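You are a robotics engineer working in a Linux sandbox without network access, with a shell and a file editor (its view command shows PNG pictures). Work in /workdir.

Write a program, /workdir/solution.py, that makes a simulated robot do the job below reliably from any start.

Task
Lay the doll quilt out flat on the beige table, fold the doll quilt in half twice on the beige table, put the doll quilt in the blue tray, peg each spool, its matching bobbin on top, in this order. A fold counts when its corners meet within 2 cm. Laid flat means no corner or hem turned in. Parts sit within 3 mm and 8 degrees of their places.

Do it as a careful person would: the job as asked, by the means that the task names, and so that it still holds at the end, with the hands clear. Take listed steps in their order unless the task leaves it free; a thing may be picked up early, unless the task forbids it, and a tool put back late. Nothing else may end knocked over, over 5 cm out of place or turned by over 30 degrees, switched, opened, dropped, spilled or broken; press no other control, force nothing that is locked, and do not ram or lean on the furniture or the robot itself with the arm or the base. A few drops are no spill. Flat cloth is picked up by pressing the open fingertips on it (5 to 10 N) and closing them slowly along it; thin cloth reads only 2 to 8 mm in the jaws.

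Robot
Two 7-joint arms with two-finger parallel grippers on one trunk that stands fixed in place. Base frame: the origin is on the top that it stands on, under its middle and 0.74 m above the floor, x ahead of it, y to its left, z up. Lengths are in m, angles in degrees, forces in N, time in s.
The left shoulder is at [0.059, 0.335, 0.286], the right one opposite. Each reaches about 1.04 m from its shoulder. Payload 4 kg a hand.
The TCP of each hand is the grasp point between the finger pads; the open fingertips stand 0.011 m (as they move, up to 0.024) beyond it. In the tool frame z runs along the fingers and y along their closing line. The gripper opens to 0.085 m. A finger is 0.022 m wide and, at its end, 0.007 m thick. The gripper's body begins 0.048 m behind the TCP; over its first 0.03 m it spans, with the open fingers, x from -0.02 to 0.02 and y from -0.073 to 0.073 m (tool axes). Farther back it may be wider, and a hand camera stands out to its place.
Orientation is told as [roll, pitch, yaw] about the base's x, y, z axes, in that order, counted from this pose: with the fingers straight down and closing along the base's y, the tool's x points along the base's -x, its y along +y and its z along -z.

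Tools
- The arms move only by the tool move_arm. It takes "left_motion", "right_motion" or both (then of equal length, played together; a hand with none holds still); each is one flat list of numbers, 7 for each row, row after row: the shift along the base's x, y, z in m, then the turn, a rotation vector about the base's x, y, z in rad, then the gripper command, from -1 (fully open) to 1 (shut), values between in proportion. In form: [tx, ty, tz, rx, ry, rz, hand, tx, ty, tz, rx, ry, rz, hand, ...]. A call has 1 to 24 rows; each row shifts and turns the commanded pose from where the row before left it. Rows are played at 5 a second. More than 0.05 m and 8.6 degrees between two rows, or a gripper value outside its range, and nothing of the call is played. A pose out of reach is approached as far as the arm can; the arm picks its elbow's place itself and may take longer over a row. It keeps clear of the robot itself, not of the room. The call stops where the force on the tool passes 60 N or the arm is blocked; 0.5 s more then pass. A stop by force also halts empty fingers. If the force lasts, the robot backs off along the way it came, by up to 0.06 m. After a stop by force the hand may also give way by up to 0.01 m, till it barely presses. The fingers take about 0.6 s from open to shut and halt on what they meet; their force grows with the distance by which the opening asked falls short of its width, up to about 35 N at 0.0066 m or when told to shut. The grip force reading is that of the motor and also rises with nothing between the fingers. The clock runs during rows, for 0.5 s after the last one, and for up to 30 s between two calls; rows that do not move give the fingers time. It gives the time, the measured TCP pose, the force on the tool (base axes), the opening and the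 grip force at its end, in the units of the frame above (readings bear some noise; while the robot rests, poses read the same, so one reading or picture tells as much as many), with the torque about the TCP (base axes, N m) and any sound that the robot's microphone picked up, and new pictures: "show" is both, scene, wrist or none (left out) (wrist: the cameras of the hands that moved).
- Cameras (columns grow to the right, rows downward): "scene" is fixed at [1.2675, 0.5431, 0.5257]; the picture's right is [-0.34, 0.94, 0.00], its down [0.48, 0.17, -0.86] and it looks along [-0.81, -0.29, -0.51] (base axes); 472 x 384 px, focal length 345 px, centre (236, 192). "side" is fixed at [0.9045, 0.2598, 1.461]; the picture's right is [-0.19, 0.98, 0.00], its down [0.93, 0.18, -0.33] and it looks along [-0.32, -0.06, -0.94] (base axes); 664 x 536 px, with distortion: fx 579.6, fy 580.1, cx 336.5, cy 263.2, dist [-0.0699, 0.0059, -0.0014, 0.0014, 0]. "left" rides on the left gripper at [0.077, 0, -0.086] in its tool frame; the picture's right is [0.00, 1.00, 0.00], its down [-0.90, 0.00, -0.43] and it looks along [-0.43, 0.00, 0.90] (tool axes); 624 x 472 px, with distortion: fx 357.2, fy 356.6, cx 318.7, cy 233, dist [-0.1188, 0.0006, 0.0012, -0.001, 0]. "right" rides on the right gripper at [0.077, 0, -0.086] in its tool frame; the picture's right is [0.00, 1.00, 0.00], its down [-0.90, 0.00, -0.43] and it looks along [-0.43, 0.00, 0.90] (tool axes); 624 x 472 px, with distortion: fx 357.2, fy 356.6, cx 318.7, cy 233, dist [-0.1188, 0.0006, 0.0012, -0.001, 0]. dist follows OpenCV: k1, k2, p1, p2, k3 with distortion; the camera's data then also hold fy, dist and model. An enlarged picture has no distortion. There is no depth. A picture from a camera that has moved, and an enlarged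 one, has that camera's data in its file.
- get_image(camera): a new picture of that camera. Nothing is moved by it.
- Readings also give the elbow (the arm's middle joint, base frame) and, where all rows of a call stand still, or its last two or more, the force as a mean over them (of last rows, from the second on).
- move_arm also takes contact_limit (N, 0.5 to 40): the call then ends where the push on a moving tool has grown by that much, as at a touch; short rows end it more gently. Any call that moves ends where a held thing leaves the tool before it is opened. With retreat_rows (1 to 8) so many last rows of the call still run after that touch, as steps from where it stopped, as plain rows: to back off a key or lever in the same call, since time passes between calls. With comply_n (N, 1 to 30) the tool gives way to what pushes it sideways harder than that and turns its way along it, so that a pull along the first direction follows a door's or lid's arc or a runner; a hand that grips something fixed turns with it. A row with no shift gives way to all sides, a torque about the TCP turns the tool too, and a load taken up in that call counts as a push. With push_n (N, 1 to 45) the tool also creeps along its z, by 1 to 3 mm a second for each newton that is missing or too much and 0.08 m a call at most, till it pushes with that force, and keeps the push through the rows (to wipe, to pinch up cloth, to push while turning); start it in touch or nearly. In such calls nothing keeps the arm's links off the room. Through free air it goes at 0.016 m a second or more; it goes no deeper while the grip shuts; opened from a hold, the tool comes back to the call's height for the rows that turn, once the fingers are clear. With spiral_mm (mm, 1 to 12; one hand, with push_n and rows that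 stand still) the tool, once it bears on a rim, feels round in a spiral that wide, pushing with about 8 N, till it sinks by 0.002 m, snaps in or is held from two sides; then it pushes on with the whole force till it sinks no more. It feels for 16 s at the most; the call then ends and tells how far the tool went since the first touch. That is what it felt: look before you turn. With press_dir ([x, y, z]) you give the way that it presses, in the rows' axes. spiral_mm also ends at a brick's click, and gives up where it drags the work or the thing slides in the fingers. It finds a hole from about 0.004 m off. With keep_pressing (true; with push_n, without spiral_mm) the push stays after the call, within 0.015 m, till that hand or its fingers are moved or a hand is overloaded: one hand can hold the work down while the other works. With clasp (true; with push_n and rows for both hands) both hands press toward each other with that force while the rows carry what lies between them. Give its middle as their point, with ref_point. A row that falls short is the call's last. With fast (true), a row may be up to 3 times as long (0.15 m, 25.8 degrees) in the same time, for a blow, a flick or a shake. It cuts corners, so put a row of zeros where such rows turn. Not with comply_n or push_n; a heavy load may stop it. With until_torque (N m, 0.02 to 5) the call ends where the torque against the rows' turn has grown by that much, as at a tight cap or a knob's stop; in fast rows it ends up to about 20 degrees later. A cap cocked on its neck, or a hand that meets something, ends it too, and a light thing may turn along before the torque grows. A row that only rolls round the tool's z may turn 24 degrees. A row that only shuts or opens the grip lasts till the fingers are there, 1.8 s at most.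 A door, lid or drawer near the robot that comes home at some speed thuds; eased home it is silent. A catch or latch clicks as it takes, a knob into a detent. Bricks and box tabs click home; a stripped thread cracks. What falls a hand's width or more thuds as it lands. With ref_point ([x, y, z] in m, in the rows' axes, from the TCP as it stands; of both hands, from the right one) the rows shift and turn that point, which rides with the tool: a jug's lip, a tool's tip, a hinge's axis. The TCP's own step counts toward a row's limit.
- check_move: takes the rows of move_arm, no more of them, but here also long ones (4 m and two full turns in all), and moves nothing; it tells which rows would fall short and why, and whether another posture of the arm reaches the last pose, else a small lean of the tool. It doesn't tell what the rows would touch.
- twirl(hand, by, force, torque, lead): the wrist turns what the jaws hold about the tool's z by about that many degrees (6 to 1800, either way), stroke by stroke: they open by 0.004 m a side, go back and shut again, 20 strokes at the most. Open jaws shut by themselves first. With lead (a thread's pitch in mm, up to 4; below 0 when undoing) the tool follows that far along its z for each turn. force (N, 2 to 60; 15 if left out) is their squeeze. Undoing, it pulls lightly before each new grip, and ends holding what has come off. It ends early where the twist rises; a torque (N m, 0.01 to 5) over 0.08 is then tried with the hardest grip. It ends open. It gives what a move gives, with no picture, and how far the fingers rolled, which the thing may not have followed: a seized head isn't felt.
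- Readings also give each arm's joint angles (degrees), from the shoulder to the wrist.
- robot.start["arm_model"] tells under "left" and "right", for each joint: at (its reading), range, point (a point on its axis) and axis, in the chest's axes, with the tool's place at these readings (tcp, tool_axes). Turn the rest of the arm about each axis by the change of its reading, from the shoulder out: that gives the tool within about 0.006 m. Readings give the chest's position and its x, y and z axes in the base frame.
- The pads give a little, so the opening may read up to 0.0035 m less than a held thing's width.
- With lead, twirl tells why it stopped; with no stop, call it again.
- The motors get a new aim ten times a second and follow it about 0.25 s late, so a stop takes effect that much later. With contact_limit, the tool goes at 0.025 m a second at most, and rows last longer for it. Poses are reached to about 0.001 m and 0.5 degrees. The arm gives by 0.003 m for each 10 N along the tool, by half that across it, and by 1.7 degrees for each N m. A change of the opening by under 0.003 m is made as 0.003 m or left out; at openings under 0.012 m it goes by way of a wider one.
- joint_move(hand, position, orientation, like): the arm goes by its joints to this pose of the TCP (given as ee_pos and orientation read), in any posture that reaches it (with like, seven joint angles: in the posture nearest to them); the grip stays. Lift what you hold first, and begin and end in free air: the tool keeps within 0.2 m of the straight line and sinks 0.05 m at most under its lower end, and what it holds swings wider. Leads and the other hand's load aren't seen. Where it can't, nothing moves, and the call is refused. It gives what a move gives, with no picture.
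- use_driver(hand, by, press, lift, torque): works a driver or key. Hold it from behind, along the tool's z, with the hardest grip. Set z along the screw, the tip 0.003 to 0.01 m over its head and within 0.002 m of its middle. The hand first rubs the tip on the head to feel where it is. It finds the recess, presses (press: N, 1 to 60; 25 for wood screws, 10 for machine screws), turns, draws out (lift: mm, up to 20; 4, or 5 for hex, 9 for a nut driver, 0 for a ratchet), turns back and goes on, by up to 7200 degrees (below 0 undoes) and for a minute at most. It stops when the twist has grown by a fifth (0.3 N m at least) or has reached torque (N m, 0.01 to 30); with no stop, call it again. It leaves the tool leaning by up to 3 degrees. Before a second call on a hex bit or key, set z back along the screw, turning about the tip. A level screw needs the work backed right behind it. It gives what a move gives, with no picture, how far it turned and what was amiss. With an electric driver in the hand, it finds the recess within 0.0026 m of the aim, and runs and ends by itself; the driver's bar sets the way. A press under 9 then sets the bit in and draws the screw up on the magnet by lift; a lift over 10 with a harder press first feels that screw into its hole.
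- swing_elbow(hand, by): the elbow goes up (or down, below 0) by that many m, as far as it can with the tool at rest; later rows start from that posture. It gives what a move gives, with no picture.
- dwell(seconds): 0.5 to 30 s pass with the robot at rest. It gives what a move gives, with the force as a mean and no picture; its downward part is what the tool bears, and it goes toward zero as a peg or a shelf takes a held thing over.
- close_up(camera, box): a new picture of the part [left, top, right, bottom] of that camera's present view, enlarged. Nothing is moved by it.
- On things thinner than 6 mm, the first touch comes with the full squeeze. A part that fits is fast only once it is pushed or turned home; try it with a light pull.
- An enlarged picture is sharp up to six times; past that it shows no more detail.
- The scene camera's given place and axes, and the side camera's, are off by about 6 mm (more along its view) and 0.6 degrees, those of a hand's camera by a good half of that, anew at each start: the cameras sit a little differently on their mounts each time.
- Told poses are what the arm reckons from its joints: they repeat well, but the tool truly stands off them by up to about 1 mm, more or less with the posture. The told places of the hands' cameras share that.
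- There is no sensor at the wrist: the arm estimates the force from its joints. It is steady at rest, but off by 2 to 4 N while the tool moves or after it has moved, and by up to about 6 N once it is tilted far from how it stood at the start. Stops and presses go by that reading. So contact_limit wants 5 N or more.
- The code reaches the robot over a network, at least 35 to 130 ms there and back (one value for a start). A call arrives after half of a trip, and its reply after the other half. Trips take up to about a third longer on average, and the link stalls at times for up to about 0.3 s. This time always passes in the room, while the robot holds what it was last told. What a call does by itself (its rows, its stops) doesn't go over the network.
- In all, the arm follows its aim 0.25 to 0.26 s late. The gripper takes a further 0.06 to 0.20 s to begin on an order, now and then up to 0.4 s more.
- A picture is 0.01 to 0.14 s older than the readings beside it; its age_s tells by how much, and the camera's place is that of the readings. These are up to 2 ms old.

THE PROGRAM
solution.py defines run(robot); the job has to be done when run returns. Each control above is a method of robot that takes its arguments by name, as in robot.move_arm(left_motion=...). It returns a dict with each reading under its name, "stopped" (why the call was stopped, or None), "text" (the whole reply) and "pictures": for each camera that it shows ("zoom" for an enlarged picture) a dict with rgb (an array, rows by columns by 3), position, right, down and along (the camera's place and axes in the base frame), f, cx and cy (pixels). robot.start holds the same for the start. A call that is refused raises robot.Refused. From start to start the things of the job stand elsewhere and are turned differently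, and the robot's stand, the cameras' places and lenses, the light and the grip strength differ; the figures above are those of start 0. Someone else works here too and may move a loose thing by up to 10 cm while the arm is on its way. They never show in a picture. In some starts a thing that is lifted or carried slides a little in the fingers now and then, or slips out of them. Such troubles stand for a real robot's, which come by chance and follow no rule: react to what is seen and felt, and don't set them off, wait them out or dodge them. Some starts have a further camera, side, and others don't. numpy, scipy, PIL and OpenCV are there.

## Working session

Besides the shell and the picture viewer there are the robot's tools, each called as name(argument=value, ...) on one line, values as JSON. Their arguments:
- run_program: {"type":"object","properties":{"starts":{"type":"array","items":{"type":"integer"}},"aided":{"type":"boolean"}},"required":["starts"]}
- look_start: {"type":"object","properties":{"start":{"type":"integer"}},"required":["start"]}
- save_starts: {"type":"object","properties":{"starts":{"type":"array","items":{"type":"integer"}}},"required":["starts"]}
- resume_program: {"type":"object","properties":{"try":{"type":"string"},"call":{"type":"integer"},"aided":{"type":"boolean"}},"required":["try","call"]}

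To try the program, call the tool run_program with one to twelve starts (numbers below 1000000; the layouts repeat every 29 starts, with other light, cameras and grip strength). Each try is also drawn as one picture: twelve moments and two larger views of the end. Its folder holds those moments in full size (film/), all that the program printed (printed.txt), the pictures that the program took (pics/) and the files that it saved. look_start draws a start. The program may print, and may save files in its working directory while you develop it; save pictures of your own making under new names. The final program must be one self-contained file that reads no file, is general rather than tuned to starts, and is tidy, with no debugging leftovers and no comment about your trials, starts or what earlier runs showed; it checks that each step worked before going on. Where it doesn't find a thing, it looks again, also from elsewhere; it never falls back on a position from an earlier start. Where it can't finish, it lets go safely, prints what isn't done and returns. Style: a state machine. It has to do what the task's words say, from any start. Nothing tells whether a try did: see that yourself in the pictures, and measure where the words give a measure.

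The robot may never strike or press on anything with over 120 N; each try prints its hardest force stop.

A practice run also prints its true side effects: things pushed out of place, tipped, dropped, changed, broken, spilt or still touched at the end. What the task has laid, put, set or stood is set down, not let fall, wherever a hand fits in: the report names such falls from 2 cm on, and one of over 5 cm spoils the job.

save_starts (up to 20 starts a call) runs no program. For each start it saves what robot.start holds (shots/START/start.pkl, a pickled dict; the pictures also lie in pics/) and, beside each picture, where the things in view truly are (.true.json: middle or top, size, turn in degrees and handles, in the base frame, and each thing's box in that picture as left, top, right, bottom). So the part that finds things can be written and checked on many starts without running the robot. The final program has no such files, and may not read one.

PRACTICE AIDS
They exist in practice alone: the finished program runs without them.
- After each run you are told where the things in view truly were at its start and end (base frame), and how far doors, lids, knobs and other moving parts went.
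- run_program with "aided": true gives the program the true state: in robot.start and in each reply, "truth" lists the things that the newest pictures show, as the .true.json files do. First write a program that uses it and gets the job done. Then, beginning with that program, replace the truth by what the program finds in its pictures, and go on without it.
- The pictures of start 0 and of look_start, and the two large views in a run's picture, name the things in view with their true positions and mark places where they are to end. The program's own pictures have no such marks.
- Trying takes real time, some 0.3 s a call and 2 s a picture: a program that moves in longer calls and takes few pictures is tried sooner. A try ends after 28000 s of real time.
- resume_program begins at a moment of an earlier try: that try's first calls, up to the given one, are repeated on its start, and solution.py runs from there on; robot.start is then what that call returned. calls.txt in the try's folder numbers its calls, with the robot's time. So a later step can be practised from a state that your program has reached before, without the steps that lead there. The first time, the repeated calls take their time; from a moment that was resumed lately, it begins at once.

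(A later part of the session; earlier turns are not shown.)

```bash
cd /workdir && wc -l src/*.py && cat src/a_core.py
```

```text
   309 src/a_core.py
   228 src/b_vision.py
   172 src/c_things.py
   206 src/d_quilt.py
    72 src/e_scene.py
   555 src/f_cloth.py
   286 src/g_parts.py
   265 src/h_job.py
  2093 total
"""Lay out the doll quilt, fold it twice, put it in the tray, then peg the spools and bobbins.

Lengths are in metres and angles in degrees, in the robot's base frame. A hand's pose is its
TCP, a yaw, and a tilt: the level vector along which the fingers lean off straight down. The
hand's camera sits on the side opposite to the yaw's direction.
"""
from contextlib import suppress
from dataclasses import dataclass
from enum import Enum
from itertools import product, takewhile

import cv2
import numpy as np
from scipy import ndimage
from scipy.spatial import cKDTree
from scipy.spatial.transform import Rotation

HANDS = ("left", "right")
SHOULDER = {"left": np.array([0.06, 0.33, 0.286]), "right": np.array([0.06, -0.33, 0.286])}
PARKING = {"left": np.array([0.46, 0.53, 0.25]), "right": np.array([0.46, -0.36, 0.25])}
ROOM_BEHIND = {"left": 0.025, "right": 0.1}
UPPER_ARM, FOREARM, WRIST_TO_TCP = 0.421, 0.314, 0.309
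FULL_GAP = 0.085
CAMERA_IN_TOOL = np.array([0.077, 0.0, -0.086])
CAMERA_PITCH = 25.5
FINGER_OUTLINE = np.array([[0.0081, 0.050, 0.011], [0.0081, 0.043, 0.011],
                           [-0.0115, 0.043, 0.011], [-0.0115, 0.043, -0.015]])

# The table that carries the robot: U runs along it, V across it away from its front edge.
TABLE_YAW = 45.0
U = np.array([np.cos(np.radians(TABLE_YAW)), np.sin(np.radians(TABLE_YAW))])
V = np.array([-U[1], U[0]])
TABLE_U, TABLE_V = (-0.53, 0.89), (-0.464, 0.336)
FRONT_EDGE = -0.476
WALL_ROOM = 0.13
TABLE_RGB = np.array([198.0, 180.0, 143.0])


class Mishap(Exception):
    """A step went wrong; the hands let go and the step is tried afresh."""


# ---------------------------------------------------------------------------- geometry

def norm(v):
    return float(np.linalg.norm(v))


def unit(v):
    return np.asarray(v, float) / max(norm(v), 1e-9)


def heading(v):
    return float(np.degrees(np.arctan2(v[1], v[0])))


def along(angle):
    return np.array([np.cos(np.radians(angle)), np.sin(np.radians(angle))])


def across(v):
    return np.array([-v[1], v[0]])


def wrap(angle):
    return (angle + 180.0) % 360.0 - 180.0


def at(xy, z):
    return np.array([xy[0], xy[1], z], float)


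def on_table(points, margin=0.0):
    u, v = points[..., :2] @ U, points[..., :2] @ V
    return ((u > TABLE_U[0] + margin) & (u < TABLE_U[1] - margin)
            & (v > TABLE_V[0] + margin) & (v < TABLE_V[1] - margin))


@dataclass
class Rect:
    centre: np.ndarray
    angle: float
    size: tuple

    @property
    def axes(self):
        return np.array([along(self.angle), along(self.angle + 90)])

    def distance(self, points):
        """Distance of points from the outline, below zero inside."""
        over = abs((points[..., :2] - self.centre) @ self.axes.T) - np.array(self.size) / 2
        return np.linalg.norm(np.maximum(over, 0), axis=-1) + np.minimum(over.max(-1), 0)

    def grid(self, step):
        a, b = (np.linspace(-s / 2, s / 2, int(s / step) + 2) for s in self.size)
        return self.centre + np.stack(np.meshgrid(a, b), -1).reshape(-1, 2) @ self.axes

    def rim(self, step):
        points = self.grid(step)
        return points[self.distance(points) > -step / 4]


# ---------------------------------------------------------------------------- arms

def tool_axes(yaw, tilt=(0.0, 0.0)):
    lean = Rotation.from_rotvec(np.radians([tilt[1], -tilt[0], 0.0]))
    return (lean * Rotation.from_euler("z", yaw, degrees=True)).as_matrix() @ np.diag([-1.0, 1.0, -1.0])


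def attitude(axes):
    """The yaw and tilt that give these tool axes."""
    tilt = unit(axes[:2, 2]) * np.degrees(np.arccos(np.clip(-axes[2, 2], -1, 1)))
    return heading((tool_axes(0.0) @ tool_axes(0.0, tilt).T @ axes)[:, 1]) - 90, tilt


def leaning(yaw, lean):
    """The tilt that turns the hand about its closing line, bringing the camera over the tips."""
    return -lean * along(yaw)


def easy_yaw(hand, xy):
    """The yaw that leaves the last joint in the middle of its range."""
    return heading(np.asarray(xy)[:2] - SHOULDER[hand][:2]) + 180.0


def in_reach(hand, p, yaw, tilt):
    """Whether the arm takes this pose with its elbow up, room left in its joints, and clear of the wall."""
    fingers = tool_axes(yaw, tilt)[:, 2]
    wrist = p - WRIST_TO_TCP * fingers - SHOULDER[hand]
    far, out = norm(wrist), norm(wrist[:2])
    if not 0.27 < far < 0.712 or out < 0.2 or abs(wrap(yaw - easy_yaw(hand, p))) > 163:
        return False
    if max(p[:2] @ V, (SHOULDER[hand] + wrist)[:2] @ V) > TABLE_V[1] - WALL_ROOM:
        return False
    slope = np.arctan2(wrist[2], out) - np.arccos((far**2 + FOREARM**2 - UPPER_ARM**2) / (2 * far * FOREARM))
    forearm = at(unit(wrist[:2]) * np.cos(slope), np.sin(slope))
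    elbow_out = out - FOREARM * np.cos(slope)
    return bool(forearm @ fingers > np.cos(np.radians(106)) and elbow_out > -ROOM_BEHIND[hand])


def reaching_tilt(hand, p):
    """The least lean, away from the shoulder or toward it, that brings p within reach."""
    yaw = easy_yaw(hand, p)
    for lean in sorted(range(-30, 60), key=abs):
        if in_reach(hand, p, yaw, leaning(yaw, lean)):
            return leaning(yaw, lean)
    return leaning(yaw, 45.0)


def tip_reach(gap):
    """How far the fingertips stand beyond the TCP."""
    return float(np.interp(gap, [0.0, 0.04, 0.06, 0.08, FULL_GAP], [0.0245, 0.024, 0.0205, 0.014, 0.011]))


def hand_boxes(gap):
    """The hand as boxes (middle, half size) in the tool frame; the fingers come first."""
    tip, half = tip_reach(gap), gap / 2
    boxes = []
    for side in (-1, 1):
        boxes += [((0, side * (half + 0.004), tip - 0.007), (0.011, 0.004, 0.007)),
                  ((0, side * (half + 0.008), tip - 0.026), (0.011, 0.008, 0.012)),
                  ((0, side * (half + 0.012), tip - 0.050), (0.018, 0.020, 0.012))]
    boxes += [((0, 0, -0.066), (0.02, 0.052 + half / 2, 0.018)),
              ((0, 0, -0.19), (0.045, 0.05, 0.11)),
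              ((0.072, 0, -0.105), (0.028, 0.045, 0.022))]
    return np.array(boxes, float)


def clearance(p, axes, gap, points):
    """The least distance between the hand in this pose and any of the points."""
    if not len(points):
        return 1.0
    boxes = hand_boxes(gap)
    over = abs(((points - p) @ axes)[:, None] - boxes[:, 0]) - boxes[:, 1]
    return float((np.linalg.norm(np.maximum(over, 0), axis=-1) + np.minimum(over.max(-1), 0)).min())


def grip_command(gap):
    return float(np.clip(1 - 2 * gap / FULL_GAP, -1, 1))


class Arms:
    """Moves the two hands through way points and keeps their latest readings."""

    def __init__(self, robot):
        self.robot = robot
        self.read = robot.start
        self.grip = {h: grip_command(self.gap(h)) for h in HANDS}

    def pos(self, hand):
        return np.array(self.read[hand + "_ee_pos"], float)

    def axes(self, hand):
        turn = Rotation.from_euler("xyz", self.read[hand + "_orientation"], degrees=True)
        return turn.as_matrix() @ tool_axes(0.0)

    def gap(self, hand):
        return self.read[hand + "_finger_gap"]

    def joints(self, hand):
        return self.read[hand + "_joint angles"]

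    def pose(self, hand):
        """[x, y, z, yaw, tilt x, tilt y], the yaw counted as the last joint is wound."""
        p, (yaw, tilt) = self.pos(hand), attitude(self.axes(hand))
        wound = easy_yaw(hand, p) + self.joints(hand)[6] * (-1 if hand == "left" else 1)
        return np.array([*p, wound + wrap(yaw - wound), *tilt])

    def play(self, rows, may_stop=False, **options):
        """Plays rows for one hand or both; tells whether they were cut short."""
        for first in range(0, len(next(iter(rows.values()))), 24):
            part = {h: np.array(r[first:first + 24], float) for h, r in rows.items()}
            self.read = self.robot.move_arm(**{h + "_motion": r.ravel().tolist() for h, r in part.items()}, **options)
            self.grip.update({h: r[-1, 6] for h, r in part.items()})
            if self.read["stopped"]:
                if may_stop or "contact_limit" in options:
                    return True
                raise Mishap(self.read["stopped"])
        return False

    def move(self, ways, step=0.045, **options):
        """Takes hands through way points: dicts with any of p, yaw, tilt and gap.

        What a way point leaves out stays as it is; the tilt "reach" is the least that serves.
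        """
        if "left" in ways:
            self.mind_wall()
        now = {h: self.pose(h) for h in ways}
        axes = {h: self.axes(h) for h in ways}
        grip = dict(self.grip)
        rows = {h: [] for h in ways}
        for leg in zip(*ways.values()):
            change, count = {}, 1
            for hand, way in zip(ways, leg):
                p = np.array(way.get("p", now[hand][:3]), float)
                middle = easy_yaw(hand, p)
                yaw = middle + wrap(way["yaw"] - middle) if "yaw" in way else now[hand][3]
                tilt = way.get("tilt", now[hand][4:])
                tilt = reaching_tilt(hand, p) if isinstance(tilt, str) else tilt
                change[hand] = np.array([*p, yaw, *tilt]) - now[hand]
                if "gap" in way:
                    grip[hand] = grip_command(way["gap"])
                count = max(count, int(np.ceil(norm(change[hand][:3]) / step - 1e-6)),
                            int(np.ceil(norm(change[hand][3:]) / 7.7)))
            for hand in ways:
                for _ in range(count):
                    now[hand] = now[hand] + change[hand] / count
                    turned = tool_axes(now[hand][3], now[hand][4:])
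                    turn = Rotation.from_matrix(turned @ axes[hand].T).as_rotvec()
                    rows[hand].append([*change[hand][:3] / count, *turn, grip[hand]])
                    axes[hand] = turned
        stopped = self.play(rows, **options)
        for hand in ways:
            if not stopped and not options.get("may_stop") and norm(self.pos(hand) - now[hand][:3]) > 0.02:
                log('   SHORT', hand, self.pos(hand), now[hand].round(3), self.joints(hand), self.read['text'][:400])  #DBG
                raise Mishap("the %s hand falls short" % hand)
        return stopped

    def go(self, hand, *ways, **options):
        return self.move({hand: ways}, **options)

    def travel(self, hand, p, yaw, tilt, height=0.15, **way):
        """Goes to a pose by rising first, swinging round the shoulder no lower than height, then sinking."""
        if self.pos(hand)[2] > 0.12:
            self.straighten(hand, 70)
        start, ways = self.pose(hand), []
        if norm(start[:2] - p[:2]) > 0.02 and start[2] < height - 0.01:
            start[2] = height
            ways.append(dict(p=start[:3]))
        middle = easy_yaw(hand, p)
        end = np.array([*p[:2], max(p[2], height), middle + wrap(yaw - middle), *tilt])
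        radii = [norm(q[:2] - SHOULDER[hand][:2]) for q in (start, end)]
        for t in np.linspace(0, 1, 2 + int(abs(middle - easy_yaw(hand, start)) / 20))[1:]:
            q = start + t * (end - start)
            q[:2] = SHOULDER[hand][:2] + unit(q[:2] - SHOULDER[hand][:2]) * np.interp(t, [0, 1], radii)
            ways.append(dict(p=q[:3], yaw=q[3], tilt=q[4:], **way))
        if p[2] < height:
            ways.append(dict(p=p))
        self.go(hand, *ways)

    def park(self, hand):
        """Takes a hand out of the other one's way and out of its pictures."""
        p = PARKING[hand]
        if norm(self.pos(hand) - p) > 0.08:
            self.travel(hand, p, TABLE_YAW + 180, (0.0, 0.0), gap=FULL_GAP)
        self.straighten(hand)

    def straighten(self, hand, most=40):
        """Brings the elbow back up over the line from shoulder to hand where the upper arm has twisted. For free air only."""
        if abs(self.joints(hand)[2]) > most:
            self.mind_wall()
            joints, p = self.joints(hand), self.pos(hand)
            swing = heading(p - SHOULDER[hand]) * (-1 if hand == "left" else 1)
            with suppress(self.robot.Refused):
                self.read = self.robot.joint_move(hand=hand, position=p.tolist(), orientation=self.read[hand + "_orientation"],
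                                                  like=[swing, 20, 0, joints[3], 0, 60, joints[6]])
            log('straighten', hand, joints, self.joints(hand), (self.pos(hand) - p).round(4))  #DBG

    def mind_wall(self):
        """Swings the left elbow up, the hand at rest, where it has strayed toward the wall."""
        aside = -np.sin(np.radians(self.joints("left")[1:3])).prod()
        if aside > 0.25 and np.array(self.read["left_elbow"][:2]) @ V > TABLE_V[1] - 1.5 * WALL_ROOM:
            before = self.joints("left"), self.pos("left"), self.read["left_elbow"]  #DBG
            with suppress(self.robot.Refused):
                self.read = self.robot.swing_elbow(hand="left", by=0.2)
            log('SWING', before[0], self.joints("left"), (self.pos("left") - before[1]).round(4), before[2], self.read["left_elbow"])  #DBG

    def set_gap(self, hands, gap):
        self.move({h: [dict(gap=gap)] * 3 for h in hands})
```

```bash
cd /workdir && cat src/h_job.py
```

```text
# ---------------------------------------------------------------------------- the job

class State(Enum):
    SURVEY = "find everything on the table"
    CLEAR = "clear the work area"
    FLATTEN = "lay the quilt out flat"
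    FOLD_ONCE = "fold the quilt in half"
    FOLD_TWICE = "fold the quilt in half again"
    STOW = "put the quilt in the tray"
    CHECK_TRAY = "see that the quilt lies folded in the tray"
    PEG = "peg the spools and bobbins"
    CHECK_PEGS = "see that the spools and bobbins sit on their pegs"
    DONE = "nothing"


TRIES = {State.SURVEY: 12, State.CLEAR: 30, State.FLATTEN: 45, State.FOLD_ONCE: 14, State.FOLD_TWICE: 14,
         State.STOW: 14, State.CHECK_TRAY: 10, State.PEG: 30, State.CHECK_PEGS: 40}
PART_KEYS = [(colour, kind) for colour in ("orange", "teal") for kind in ("spool", "bobbin")]
SURVEY_SPOTS = [u * U + v * V for u, v in ((0.67, -0.27), (0.48, -0.22), (0.16, -0.2), (0.66, 0.08), (0.76, -0.36), (0.34, -0.1))]


class Job:
    """The state machine. Each state looks first, does one step and names the next state."""

    def __init__(self, robot):
        self.robot = robot
        self.arms = Arms(robot)
        self.eyes = Eyes(self.arms)
        self.scene = Scene()
        self.cloth = QuiltHandler(self.arms, self.eyes, self.scene)
        self.parts = PartHandler(self.arms, self.eyes, self.scene)
        self.moves = []

    def run(self, state=State.SURVEY):
        tries = dict(TRIES)
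        while state is not State.DONE and tries[state] > 0:
            tries[state] -= 1
            enter(state)  #DBG
            try:
                state = getattr(self, state.name.lower())()
            except (Mishap, self.robot.Refused) as mishap:
                print("%s: %s" % (state.value, mishap))
                log('MISHAP', mishap)  #DBG
                self.recover()
        self.withdraw()
        if state is not State.DONE:
            states = list(State)
            print("Not done: " + "; ".join(s.value for s in states[states.index(state):-1]))

    def recover(self):
        """Puts down whatever the hands hold, so that the step can begin afresh."""
        for _ in range(3):
            try:
                if self.parts.hold:
                    self.parts.check_grip()
                    self.parts.set_down(self.parts.free_spot(self.arms.pos(PartHandler.HAND)))
                self.cloth.put_down()
                return
            except (Mishap, self.robot.Refused):
                continue
        self.parts.hold = None

    def withdraw(self):
        for hand in HANDS:
            with suppress(Mishap, self.robot.Refused):
                self.arms.park(hand)

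    def missing_parts(self):
        return [key for key in PART_KEYS if key not in self.scene.parts and key not in self.scene.pegged]

    def search(self, spots, enough):
        """Looks down on spot after spot till there is enough, and from the side at spools whose thread doesn't show."""
        self.arms.park("right")
        for spot in spots:
            if enough():
                return
            view = self.eyes.look_down("left", spot, 0.44, TABLE_YAW + 180 if spot @ U > 0.4 else None)
            for part in self.note(view, spot):
                known = any(norm(part.top[:2] - other.top[:2]) < 0.02 for other in self.scene.parts.values())
                if not known and any(kind == part.kind for _, kind in self.missing_parts()):
                    aside = part.top[:2] + 0.12 * unit(SHOULDER["left"][:2] - part.top[:2])
                    self.note(self.eyes.look_down("left", aside, 0.28), aside)

    def note(self, view, spot):
        """Notes the things that a view shows round a spot; gives the parts whose colour it doesn't show."""
        scene = self.scene
        scene.note_furniture(view)
        quilt = find_quilt([view], spot, scene)
        if quilt is not None and (scene.quilt is None or not len(quilt.hidden)):
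            scene.quilt = quilt
        parts = find_parts(view, spot, 0.3)
        for part in parts:
            key = part.colour, part.kind
            doubtful = not part.upright and (key in scene.parts or quilt is not None and quilt.covers(part.top))
            if part.colour and key not in scene.pegged and not doubtful and not (key in scene.parts and scene.parts[key].upright):
                scene.parts[key] = part
                log('part', part, true_top(key))  #DBG
        return [part for part in parts if not part.colour]

    def survey(self):
        scene = self.scene
        self.search(SURVEY_SPOTS, lambda: scene.tray and scene.stand and scene.quilt and not self.missing_parts())
        return State.CLEAR if scene.tray and scene.stand else State.SURVEY

    def swept(self):
        """Points on all of the table that the quilt lies on or will be drawn over."""
        area, quilt = self.cloth.area, self.scene.quilt
        points = [Rect(area.centre, area.angle, (QUILT_SIDE, 2 * QUILT_SIDE)).grid(0.01)]
        if quilt is not None:
            points += [quilt.outline[::3] + d * U for d in np.linspace(0, (area.centre - quilt.centre) @ U, 30)]
        return cKDTree(np.vstack(points))

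    def clear(self):
        self.cloth.area = self.scene.work_area()
        log('area', self.cloth.area.centre @ U, self.cloth.area.centre @ V, self.cloth.area.angle)  #DBG
        self.search(SURVEY_SPOTS, lambda: not self.missing_parts())
        swept = self.swept()
        keys = [key for key, part in self.scene.parts.items() if swept.query(part.top[:2])[0] < 0.028 + HEIGHT[part.kind] / 2]
        if not keys:
            return State.FLATTEN
        spot = self.parts.free_spot(self.scene.parts[keys[0]].top, swept)
        self.parts.pick(keys[0], spot)
        self.parts.set_down(spot)
        return State.CLEAR

    def flatten(self):
        quilt = self.cloth.look()
        if self.moves[-1:] == ["press"] and not self.curled() and quilt.flat and self.cloth.first_fold_pinches(quilt):
            return State.FOLD_ONCE
        self.cloth.area = self.scene.work_area()
        moves = self.opening_moves(quilt) if quilt.share < 0.6 else self.flattening_moves(quilt)
        for name, move in moves:
            self.moves.append(name)
            if move():
                break
            self.moves[-1] = "no " + name
        return State.FLATTEN

    def since(self, *names):
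        """The flattening moves tried since the last one of these names."""
        return list(takewhile(lambda name: name not in names, reversed(self.moves)))

    def curled(self):
        """Whether a corner stood up when they were last pressed. Each turning over makes this a little less strict."""
        return self.cloth.curl > CURL + 0.002 * self.moves.count("turn over")

    def opening_moves(self, quilt):
        """The moves that could open a quilt that lies in several layers, the likeliest first."""
        cloth, lifts = self.cloth, self.since("drape", "tow")
        hems = [edge for edge in quilt.edges if edge.hem > 0.6]
        if (quilt.centre - cloth.area.centre) @ U > 0.2 and self.moves.count("tow") < 3:
            yield "tow", lambda: cloth.tow(quilt)
        if "tow" in self.moves[-2:]:
            yield "spread", lambda: cloth.spread(quilt, hems)
        if quilt.share > 0.27 or "drape" in self.moves[-1:]:
            narrow = quilt.share < 0.47
            if lifts.count("spread") < 4:
                yield "spread", lambda: cloth.spread(quilt, list(filter(quilt.sticks_out, hems)), lengthwise=narrow)
            if lifts.count("spread") < (2 if narrow else 4):
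                yield "spread", lambda: cloth.spread(quilt, hems, lengthwise=narrow)
            if lifts.count("spread") + lifts.count("stretch") < 3 - (quilt.share < 0.4):
                yield "stretch", lambda: cloth.spread(quilt, quilt.edges)
        yield "drape", lambda: cloth.drape(quilt, skip=self.moves.count("drape") // 3 % 3)

    def flattening_moves(self, quilt):
        """The moves that could flatten an open quilt, the gentlest first; those just tried in vain are left out."""
        cloth = self.cloth
        lying = self.since("spread", "stretch", "quarter turn", "turn over", "drape")
        smoothed = "smooth" in lying or "no smooth" in lying
        hems = [edge for edge in quilt.edges if edge.hem > 0.6]
        flap = smoothed and quilt.hem_inside(0.016) > 0.06
        curled = "press" in lying and self.curled()
        if quilt.lies_out(0.018) and self.moves[-1:] != ["press"] and lying.count("press") < 2:
            yield "press", lambda: cloth.press_corners(quilt)
        if smoothed and quilt.sides_in and self.since("drape").count("quarter turn") < 3:
            sides = [edge for edge in quilt.edges if abs(edge.inward @ U) > 0.8]
            yield "quarter turn", lambda: cloth.spread(quilt, sides, turn_over=flap, lengthwise=True)
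        if curled or quilt.share > 0.92 and smoothed and quilt.corner_gaps.max() > CORNER_GAP:
            if "wipe" not in lying and not curled:
                yield "wipe", lambda: cloth.wipe_out(quilt)
            if quilt.corner_gaps.max() < 0.025 and quilt.is_hem.mean() > 0.93:
                yield "turn over", lambda: cloth.spread(quilt, hems, turn_over=True)
        if self.moves[-1:] != ["turn over"] and lying.count("smooth") < np.searchsorted([0.68, 0.88, 0.92], quilt.share):
            yield "smooth", lambda: cloth.smooth(quilt)
        if self.since("drape").count("spread") < 8:
            yield "spread", lambda: cloth.spread(quilt, hems, turn_over=flap)
            yield "spread", lambda: cloth.spread(quilt, quilt.edges)
        yield "drape", lambda: cloth.drape(quilt, skip=self.moves.count("drape") // 3 % 3)

    def seen_quilt(self):
        """The quilt as it lies now, looked at again unless it was left alone since the last look."""
        return self.scene.quilt if self.cloth.untouched else self.cloth.look()

    def fold_once(self):
        self.moves = []
        quilt = self.seen_quilt()
        if not (quilt.flat and self.cloth.first_fold_pinches(quilt)):
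            return State.FLATTEN
        self.cloth.fold_once(quilt)
        return State.FOLD_TWICE

    def fold_twice(self):
        quilt = self.cloth.look()
        if not quilt.folded(1):
            return State.FLATTEN
        if not self.cloth.lined_up(quilt):
            self.cloth.line_up(quilt)
            return State.FOLD_TWICE
        self.cloth.fold_twice(quilt)
        return State.STOW

    def stow(self):
        self.scene.note_furniture(self.eyes.look_down("right", self.scene.tray.centre + 0.07 * U, 0.42, TABLE_YAW + 180))
        quilt = self.cloth.look()
        if not quilt.folded(2):
            return State.FLATTEN
        if not self.cloth.lined_up(quilt):
            self.cloth.line_up(quilt)
            return State.STOW
        self.cloth.stow(quilt)
        return State.CHECK_TRAY

    def check_tray(self):
        self.arms.park("right")
        view = self.eyes.look_down("left", self.scene.tray.centre + 0.04 * V, 0.4)
        self.scene.note_furniture(view)
        quilt = self.scene.quilt = find_quilt([view], self.scene.tray.centre, self.scene)
        show(quilt)  #DBG
        inside = quilt is not None and self.scene.tray.distance(quilt.outline).max() < -0.008
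        log('inside', quilt and self.scene.tray.distance(quilt.outline).max().round(3), quilt and quilt.folded(2, slack=0.005))  #DBG
        if PAR.get('noredo'): return State.PEG  #DBG
        return State.PEG if inside and quilt.folded(2, slack=0.005) else State.FLATTEN

    def peg(self):
        scene, parts = self.scene, self.parts
        key = next(key for key in PART_KEYS if key not in scene.pegged)
        self.search(SURVEY_SPOTS, lambda: key in scene.parts)
        if key not in scene.parts:
            raise Mishap("the %s %s doesn't show" % key)
        if not scene.parts[key].upright:
            parts.stand_up(key, parts.free_spot(self.cloth.area.centre))
            return State.PEG
        index = PART_KEYS.index(key) // 2
        parts.pick(key, peg_places(scene.stand)[index])
        if parts.hold.part.upright and parts.peg(index):
            scene.pegged[key] = index
        else:
            parts.set_down(parts.free_spot(self.cloth.area.centre + 0.1 * U))
        return State.CHECK_PEGS

    def check_pegs(self):
        """Looks at the pile that was last added to, and at both once they are complete."""
        pegged = self.scene.pegged
        keys = [key for key in pegged if key[1] == "bobbin"] if len(pegged) == len(PART_KEYS) else list(pegged)[-1:]
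        for key in keys:
            if not self.parts.seated(key, pegged[key]):
                print("the %s %s doesn't sit on its peg" % key)
                del pegged[key]
        return State.DONE if len(pegged) == len(PART_KEYS) else State.PEG


def run(robot):
    Job(robot).run()
```

```bash
cd /workdir && sed -n 1,290p src/f_cloth.py
```

```text
# ---------------------------------------------------------------------------- handling the quilt

@dataclass
class Pinch:
    """Where open fingertips press on the cloth, and how the hand shifts while they close."""
    xy: np.ndarray
    yaw: float
    lean: float
    width: float
    shift: tuple = (0.0, 0.0)


def stance(hand, direction, span):
    """The yaw and lean of one of two hands side by side, the left one toward the direction.

    Hands that are close lean apart, to keep their wrists clear of each other.
    """
    return direction + 180, np.interp(span, [0.13, 0.22], [9.0, 0.0]) * (-1 if hand == "left" else 1)


def pair(middle, z, direction, span, **way):
    """Way points for both hands side by side."""
    ways = {}
    for hand, side in zip(HANDS, (1, -1)):
        yaw, lean = stance(hand, direction, span)
        ways[hand] = dict(p=at(middle + side * span / 2 * along(direction), z), yaw=yaw,
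                          tilt="reach" if span > 0.22 or z > 0.26 else leaning(yaw, lean)) | way
    return ways


def by_faces(tip, toward, pitch, gap=0.0, lean=0.0):
    """The way point of a hand that takes cloth by its two faces.

    The fingers are pitched toward a direction, one of them above the other; tip is the lower one's.
    """
    axes = tool_axes(0.0, pitch * along(toward)) @ tool_axes(0.0).T @ tool_axes(toward + 90, leaning(toward + 90, lean))
    yaw, tilt = attitude(axes)
    return dict(p=tip - axes @ [0, np.sign(pitch) * gap / 2, tip_reach(gap)], yaw=yaw, tilt=tilt, gap=gap)


def all_in_reach(hand, ways):
    return all(in_reach(hand, way["p"], way["yaw"], way["tilt"]) for way in ways)


class QuiltHandler:
    """Looks at, spreads, folds and carries the quilt.

    Cloth is always lifted clear and then drawn over the table as it is lowered, so that it
    comes to lie straight behind the hands. One layer is pinched up from above. Several layers
    would shift on each other that way, so they are slid over the table's front edge and taken
    by their faces.
    """

    HELD_GAP = 0.0009
    OVERHANG = 0.021
    PITCH = 45.0
    SCOOP = ((0.0, -0.027), (0.0, -0.016), (-0.005, -0.008), (-0.007, 0.0), (-0.003, 0.008), (0.002, 0.012))
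    ROLL = ((0.04, 0.03, 25), (0.1, 0.045, 5), (0.2, 0.05, -5), (0.4, 0.05, -10), (0.6, 0.048, -10), (0.8, 0.042, -10),
            (0.93, 0.03, -20), (1.0, 0.018, -45))
    INTO_TRAY = ((0.145, 0.215, 30), (0.145, 0.168, 30), (0.10, 0.158, 30), (0.05, 0.135, 35), (0.005, 0.10, 35),
                 (-0.027, 0.068, 35), (-0.048, 0.046, 30), (-0.06, 0.034, 25))

    def __init__(self, arms, eyes, scene):
        self.arms, self.eyes, self.scene = arms, eyes, scene
        self.area = None
        self.untouched = False
        self.drawn = np.zeros(2)
        self.curl = 0.0
        self.expected = None

    def look(self):
        """Finds the quilt's whole outline from above, with more pictures where one doesn't do."""
        scene, middle = self.scene, self.area.centre
        near = scene.quilt.centre if scene.quilt else middle if self.expected is None else self.expected
        self.expected = None
        spots = [middle + u * U + v * V for u, v in ((0.27, 0.1), (-0.3, -0.05), (0.27, -0.12), (0, 0))]
        aim, views = near, []
        for _ in range(5):
            hand = "right" if -0.15 < (aim - middle) @ U < 0.12 and (aim - middle) @ V < 0.15 else "left"
            self.arms.park(HANDS[hand == "left"])
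            offset, height = (0.11, 0.51) if hand == "right" else (0.0, 0.42)
            views.append(self.eyes.look_down(hand, aim - offset * U, height, TABLE_YAW + 180))
            scene.note_furniture(views[-1])
            quilt = find_quilt(views, near, scene)
            if quilt is None:
                aim, views = spots[0], []
                near, spots = aim, spots[1:] + spots[:1]
            elif len(quilt.hidden):
                aim = 0.7 * quilt.hidden[len(quilt.hidden) // 2] + 0.3 * quilt.centre
            else:
                scene.quilt, self.untouched = quilt, True
                show(quilt)  #DBG
                return quilt
        scene.quilt = None
        for hand in HANDS:
            self.strip_off(hand)
        raise Mishap("the whole quilt doesn't show")

    def strip_off(self, hand):
        """Trails any cloth that clings to a hand over the work area, and pulls free while the other hand holds it down."""
        arms, area, other = self.arms, self.area, HANDS[hand == "left"]
        outward = area.axes[0] if hand == "left" else -area.axes[0]
        low, high = (pair(area.centre + 0.07 * outward, z, area.angle, 0.14, gap=0.02) for z in (0.04, 0.15))
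        log('STRIP', hand)  #DBG
        arms.park(other)
        behind = at(area.centre - 0.08 * outward, 0.28)
        arms.travel(hand, behind, low[hand]["yaw"], reaching_tilt(hand, behind), height=0.28)
        arms.go(hand, low[hand])
        arms.go(other, dict(high[other], p=high[other]["p"] - at(0.12 * outward, 0.0)), high[other], low[other])
        arms.go(other, dict(p=at(arms.pos(other), 0.005)), step=0.005, contact_limit=10)
        arms.go(hand, dict(p=at(arms.pos(hand)[:2] + 0.06 * outward, 0.25)), may_stop=True)
        self.release(HANDS, 0.02)

    def feasible(self, pinches):
        """Gives each pinch the least lean that its hand can take there; tells whether all have one."""
        obstacles = self.scene.obstacles(cloth=False)
        for hand, pinch in pinches.items():
            for lean in sorted(pinch.lean + np.arange(-30, 31, 2), key=lambda lean: abs(lean - pinch.lean)):
                tilt = leaning(pinch.yaw, lean)
                if (all(in_reach(hand, at(pinch.xy, z), pinch.yaw, tilt) for z in (0.02, 0.12))
                        and clearance(at(pinch.xy, 0.022), tool_axes(pinch.yaw, tilt), pinch.width, obstacles) > 0.005):
                    pinch.lean = lean
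                    break
            else:
                return False
        return True

    def touch(self, pinches, quilt):
        """Sets the open fingertips on the cloth, after a closer look at each spot."""
        arms, self.untouched = self.arms, False
        ways = {h: [dict(p=at(p.xy, 0.10), yaw=p.yaw, tilt=leaning(p.yaw, p.lean), gap=p.width)] for h, p in pinches.items()}
        if len(pinches) == 2:
            apart = pinches["left"].xy - pinches["right"].xy
            aside = unit(apart) * max(0.32 - norm(apart), 0.0) / 2
            for hand, side in zip(HANDS, (1, -1)):
                ways[hand].insert(0, dict(ways[hand][0], p=at(pinches[hand].xy + side * aside, 0.17)))
        else:
            (hand, only), = pinches.items()
            arms.park(HANDS[hand == "left"])
            ways[hand].insert(0, dict(ways[hand][0], p=at(only.xy, 0.17)))
        arms.move(ways)
        for hand, pinch in pinches.items():
            if norm(arms.pos(hand) - at(pinch.xy, 0.10)) > 0.006:
                raise Mishap("the %s hand doesn't get to the quilt" % hand)
            if quilt is None: continue  #DBG
            drift = quilt.drift(self.eyes.look(hand), pinch.xy)
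            if drift is not None:
                pinch.xy = pinch.xy + drift
            elif not quilt.still_at(self.eyes.last, pinch.xy):
                raise Mishap("the quilt has moved")
        arms.move({h: [dict(p=at(p.xy, 0.036), yaw=p.yaw, tilt=leaning(p.yaw, p.lean))] for h, p in pinches.items()})
        arms.move({h: [dict(p=at(p.xy, 0.005))] for h, p in pinches.items()}, step=0.005, contact_limit=6)
        mark('touch', arms)  #DBG

    def pinch(self, pinches, quilt):
        """Presses the open fingertips on the cloth and closes them along it."""
        arms = self.arms
        self.touch(pinches, quilt)
        arms.play({h: [[*np.divide(p.shift, 4), 0, 0, 0, 0, grip] for grip in np.linspace(arms.grip[h], 1, 5)[1:]]
                   + [[0, 0, 0, 0, 0, 0, 1]] for h, p in pinches.items()}, push_n=7)
        mark('closed', arms)  #DBG
        self.check_grip(pinches)

    def check_grip(self, hands):
        for hand in hands:
            if self.arms.gap(hand) < self.HELD_GAP:
                raise Mishap("the %s hand has no cloth" % hand)

    def carry(self, pairs, step=0.045):
        self.arms.move({h: [ways[h] for ways in pairs] for h in HANDS}, step=step)
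        mark('carried', self.arms)  #DBG
        self.check_grip(HANDS)

    def held_pair(self):
        """The middle between the hands, and the direction and distance from the right one to the left."""
        left, right = (self.arms.pos(h)[:2] for h in HANDS)
        return (left + right) / 2, heading(left - right), norm(left - right)

    def release(self, hands, gap):
        """Opens the fingers and draws them out of the cloth, the two hands away from each other."""
        arms = self.arms
        arms.set_gap(hands, gap)
        out = {h: arms.pos(h) - 0.05 * arms.axes(h)[:, 2] for h in hands}
        ways = {h: [dict(p=p), dict(p=at(p, max(p[2], 0.13)))] for h, p in out.items()}
        if len(hands) == 2:
            middle, direction, span = self.held_pair()
            for hand, way in pair(middle, 0.2, direction, max(span, 0.32)).items():
                ways[hand].append(dict(p=way["p"], tilt="reach"))
        while arms.move(ways, may_stop=True) and "left the tool" in arms.read["stopped"]:
            pass
        mark('released', arms)  #DBG

    def put_down(self):
        """After a mishap, lowers whatever cloth is still held onto the work area and lets go."""
        arms, area = self.arms, self.area
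        shut = [h for h in HANDS if arms.grip[h] > 0.99]
        if any(arms.gap(h) >= self.HELD_GAP and arms.pos(h)[2] > 0.06 for h in shut):
            middle, direction, span = self.held_pair()
            high = 0.39
            path = [(area.centre + 0.06 * V, high), (area.centre + 0.03 * V, 0.2), (area.centre - 0.1 * V, 0.05)]
            if len(shut) == 2:
                pairs = [pair(middle, high, direction, span)] + [pair(xy, z, area.angle, span) for xy, z in path]
                ways = {h: [ways[h] for ways in pairs] for h in HANDS}
            else:
                ways = {h: [dict(p=at(xy, z), tilt="reach") for xy, z in [(arms.pos(h), high)] + path] for h in shut}
            arms.move(ways, may_stop=True)
            self.scene.quilt = None
        if shut:
            self.release(shut, 0.04)

    def slide(self, hand, shift, turn=0.0, step=0.012):
        """Slides all layers together under the pressing fingertips, then lifts the hand off."""
        arms, count = self.arms, 2 + int(max(norm(shift) / step, abs(turn) / 3))
        arms.play({hand: [[*shift / count, 0, 0, 0, np.radians(turn) / count, arms.grip[hand]]] * count}, push_n=5)
        mark('slid', arms)  #DBG
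        arms.go(hand, dict(p=at(arms.pos(hand), 0.1)))

    def tow(self, quilt):
        """Drags a quilt that lies off to the left into both hands' reach, by the near end of a hem, which draws that hem straight."""
        i = (quilt.outline @ unit(1.1 * V - U) + 0.02 * quilt.is_hem).argmax()
        spot = Pinch(quilt.outline[i] + 0.036 * quilt.inward_at(i), TABLE_YAW + 180, 0.0, 0.03)
        if not self.feasible({"left": spot}):
            return False
        log('TOW', spot.xy @ np.c_[U, V], spot.lean)  #DBG
        self.touch({"left": spot}, quilt)
        goal = self.area.centre + 0.12 * V - 0.02 * U
        self.slide("left", goal - spot.xy, step=0.025)
        self.scene.quilt, self.expected, self.drawn = None, goal + 0.15 * U, -V
        return True

    def drape(self, quilt, skip):
        """Lifts the quilt by a corner, or the likeliest thing to one, and draws it out along its diagonal."""
        arms, hand = self.arms, "left"
        merit = (np.minimum(quilt.turn, 90) / 90 + quilt.is_hem + 4 * np.linalg.norm(quilt.outline - quilt.centre, axis=1))
        choices = []
        for i in np.argsort(-merit):
            if len(choices) <= skip and all(norm(quilt.outline[i] - c.xy) > 0.05 for c in choices):
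                inward = quilt.inward_at(i)
                options = [Pinch(quilt.outline[i] + 0.037 * inward, heading(inward) + turn, 0.0, 0.048, 0.024 * inward) for turn in (0, 180)]
                choices += [p for p in options if self.feasible({hand: p})][:1]
        if not choices:
            raise Mishap("no edge of the quilt is in reach")
        log('DRAPE', skip, round(choices[-1].xy @ U, 3), round(choices[-1].xy @ V, 3))  #DBG
        self.pinch({hand: choices[-1]}, quilt)
        forward = -unit(self.area.axes.sum(0))
        ways = [dict(p=at(self.area.centre + d * forward, z), yaw=heading(forward) - 90, tilt="reach")
                for d, z in ((-0.28, 0.48), (-0.23, 0.34), (0.12, 0.07), (0.21, 0.04))]
        arms.go(hand, dict(p=at(arms.pos(hand), 0.12)), dict(p=at((arms.pos(hand)[:2] + quilt.centre) / 2, 0.36), tilt="reach"), ways[0])
        mark('hanging', arms)  #DBG
        self.check_grip([hand])
        arms.go(hand, *ways[1:], step=0.035)
        self.release([hand], 0.05)
        self.scene.quilt, self.drawn = None, forward
        return True

    def edge_pinches(self, edge, inset, depth, width, lengthwise=False):
        """A pinch near each end of an edge, across it or along it, or None if the hands can't get there."""
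        for give in ((0, 0), (0.025, 0), (0, 0.025), (0.05, 0), (0, 0.05)):
            spots = edge.spots(inset + give[0], inset + give[1])
            if abs(wrap(heading(spots[0] - spots[1]) - TABLE_YAW - 35)) > 90:
                spots.reverse()
            apart, pinches = spots[0] - spots[1], {}
            for hand, spot, side in zip(HANDS, spots, (1, -1)):
                xy = spot + depth * edge.inward
                pinches[hand] = (Pinch(xy, heading(apart) + 90, 0.0, width, -side * width / 2 * unit(apart)) if lengthwise else
                                 Pinch(xy, *stance(hand, heading(apart), norm(apart)), width, width / 2 * edge.inward))
            if norm(apart) > (0.225 if lengthwise else 0.13) and self.feasible(pinches):
                return pinches
        return None

    def room_for(self, middles, span):
        """The least narrowing of the span, and shift along the work area, that keep low hands about these middles off all things."""
        things, axis = cKDTree(self.scene.obstacles(cloth=False)[:, :2]), self.area.axes[0]
        for less, shift in product(np.arange(0, 0.13, 0.01), (0, 0.01, -0.01, 0.02, -0.02, 0.03, -0.03)):
            if things.query([xy + (shift + side * (span - less) / 2) * axis for xy in middles for side in (1, -1)])[0].min() > 0.03:
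                break
        log('room', less, shift)  #DBG
        return less, shift * axis

    def spread(self, quilt, edges, turn_over=False, lengthwise=False):
        """Lifts the quilt by the best of these edges, pulls that taut and lays it down square.

        The best is a long hem that trailed when the quilt was last laid down. Pinches along the
        edge take only its outermost finger's breadth, and so leave out the layers that end before.
        """
        def merit(edge, pinches):
            return min(norm(pinches["left"].xy - pinches["right"].xy), 0.28) + 0.14 * edge.hem + 0.03 * edge.inward @ self.drawn
```

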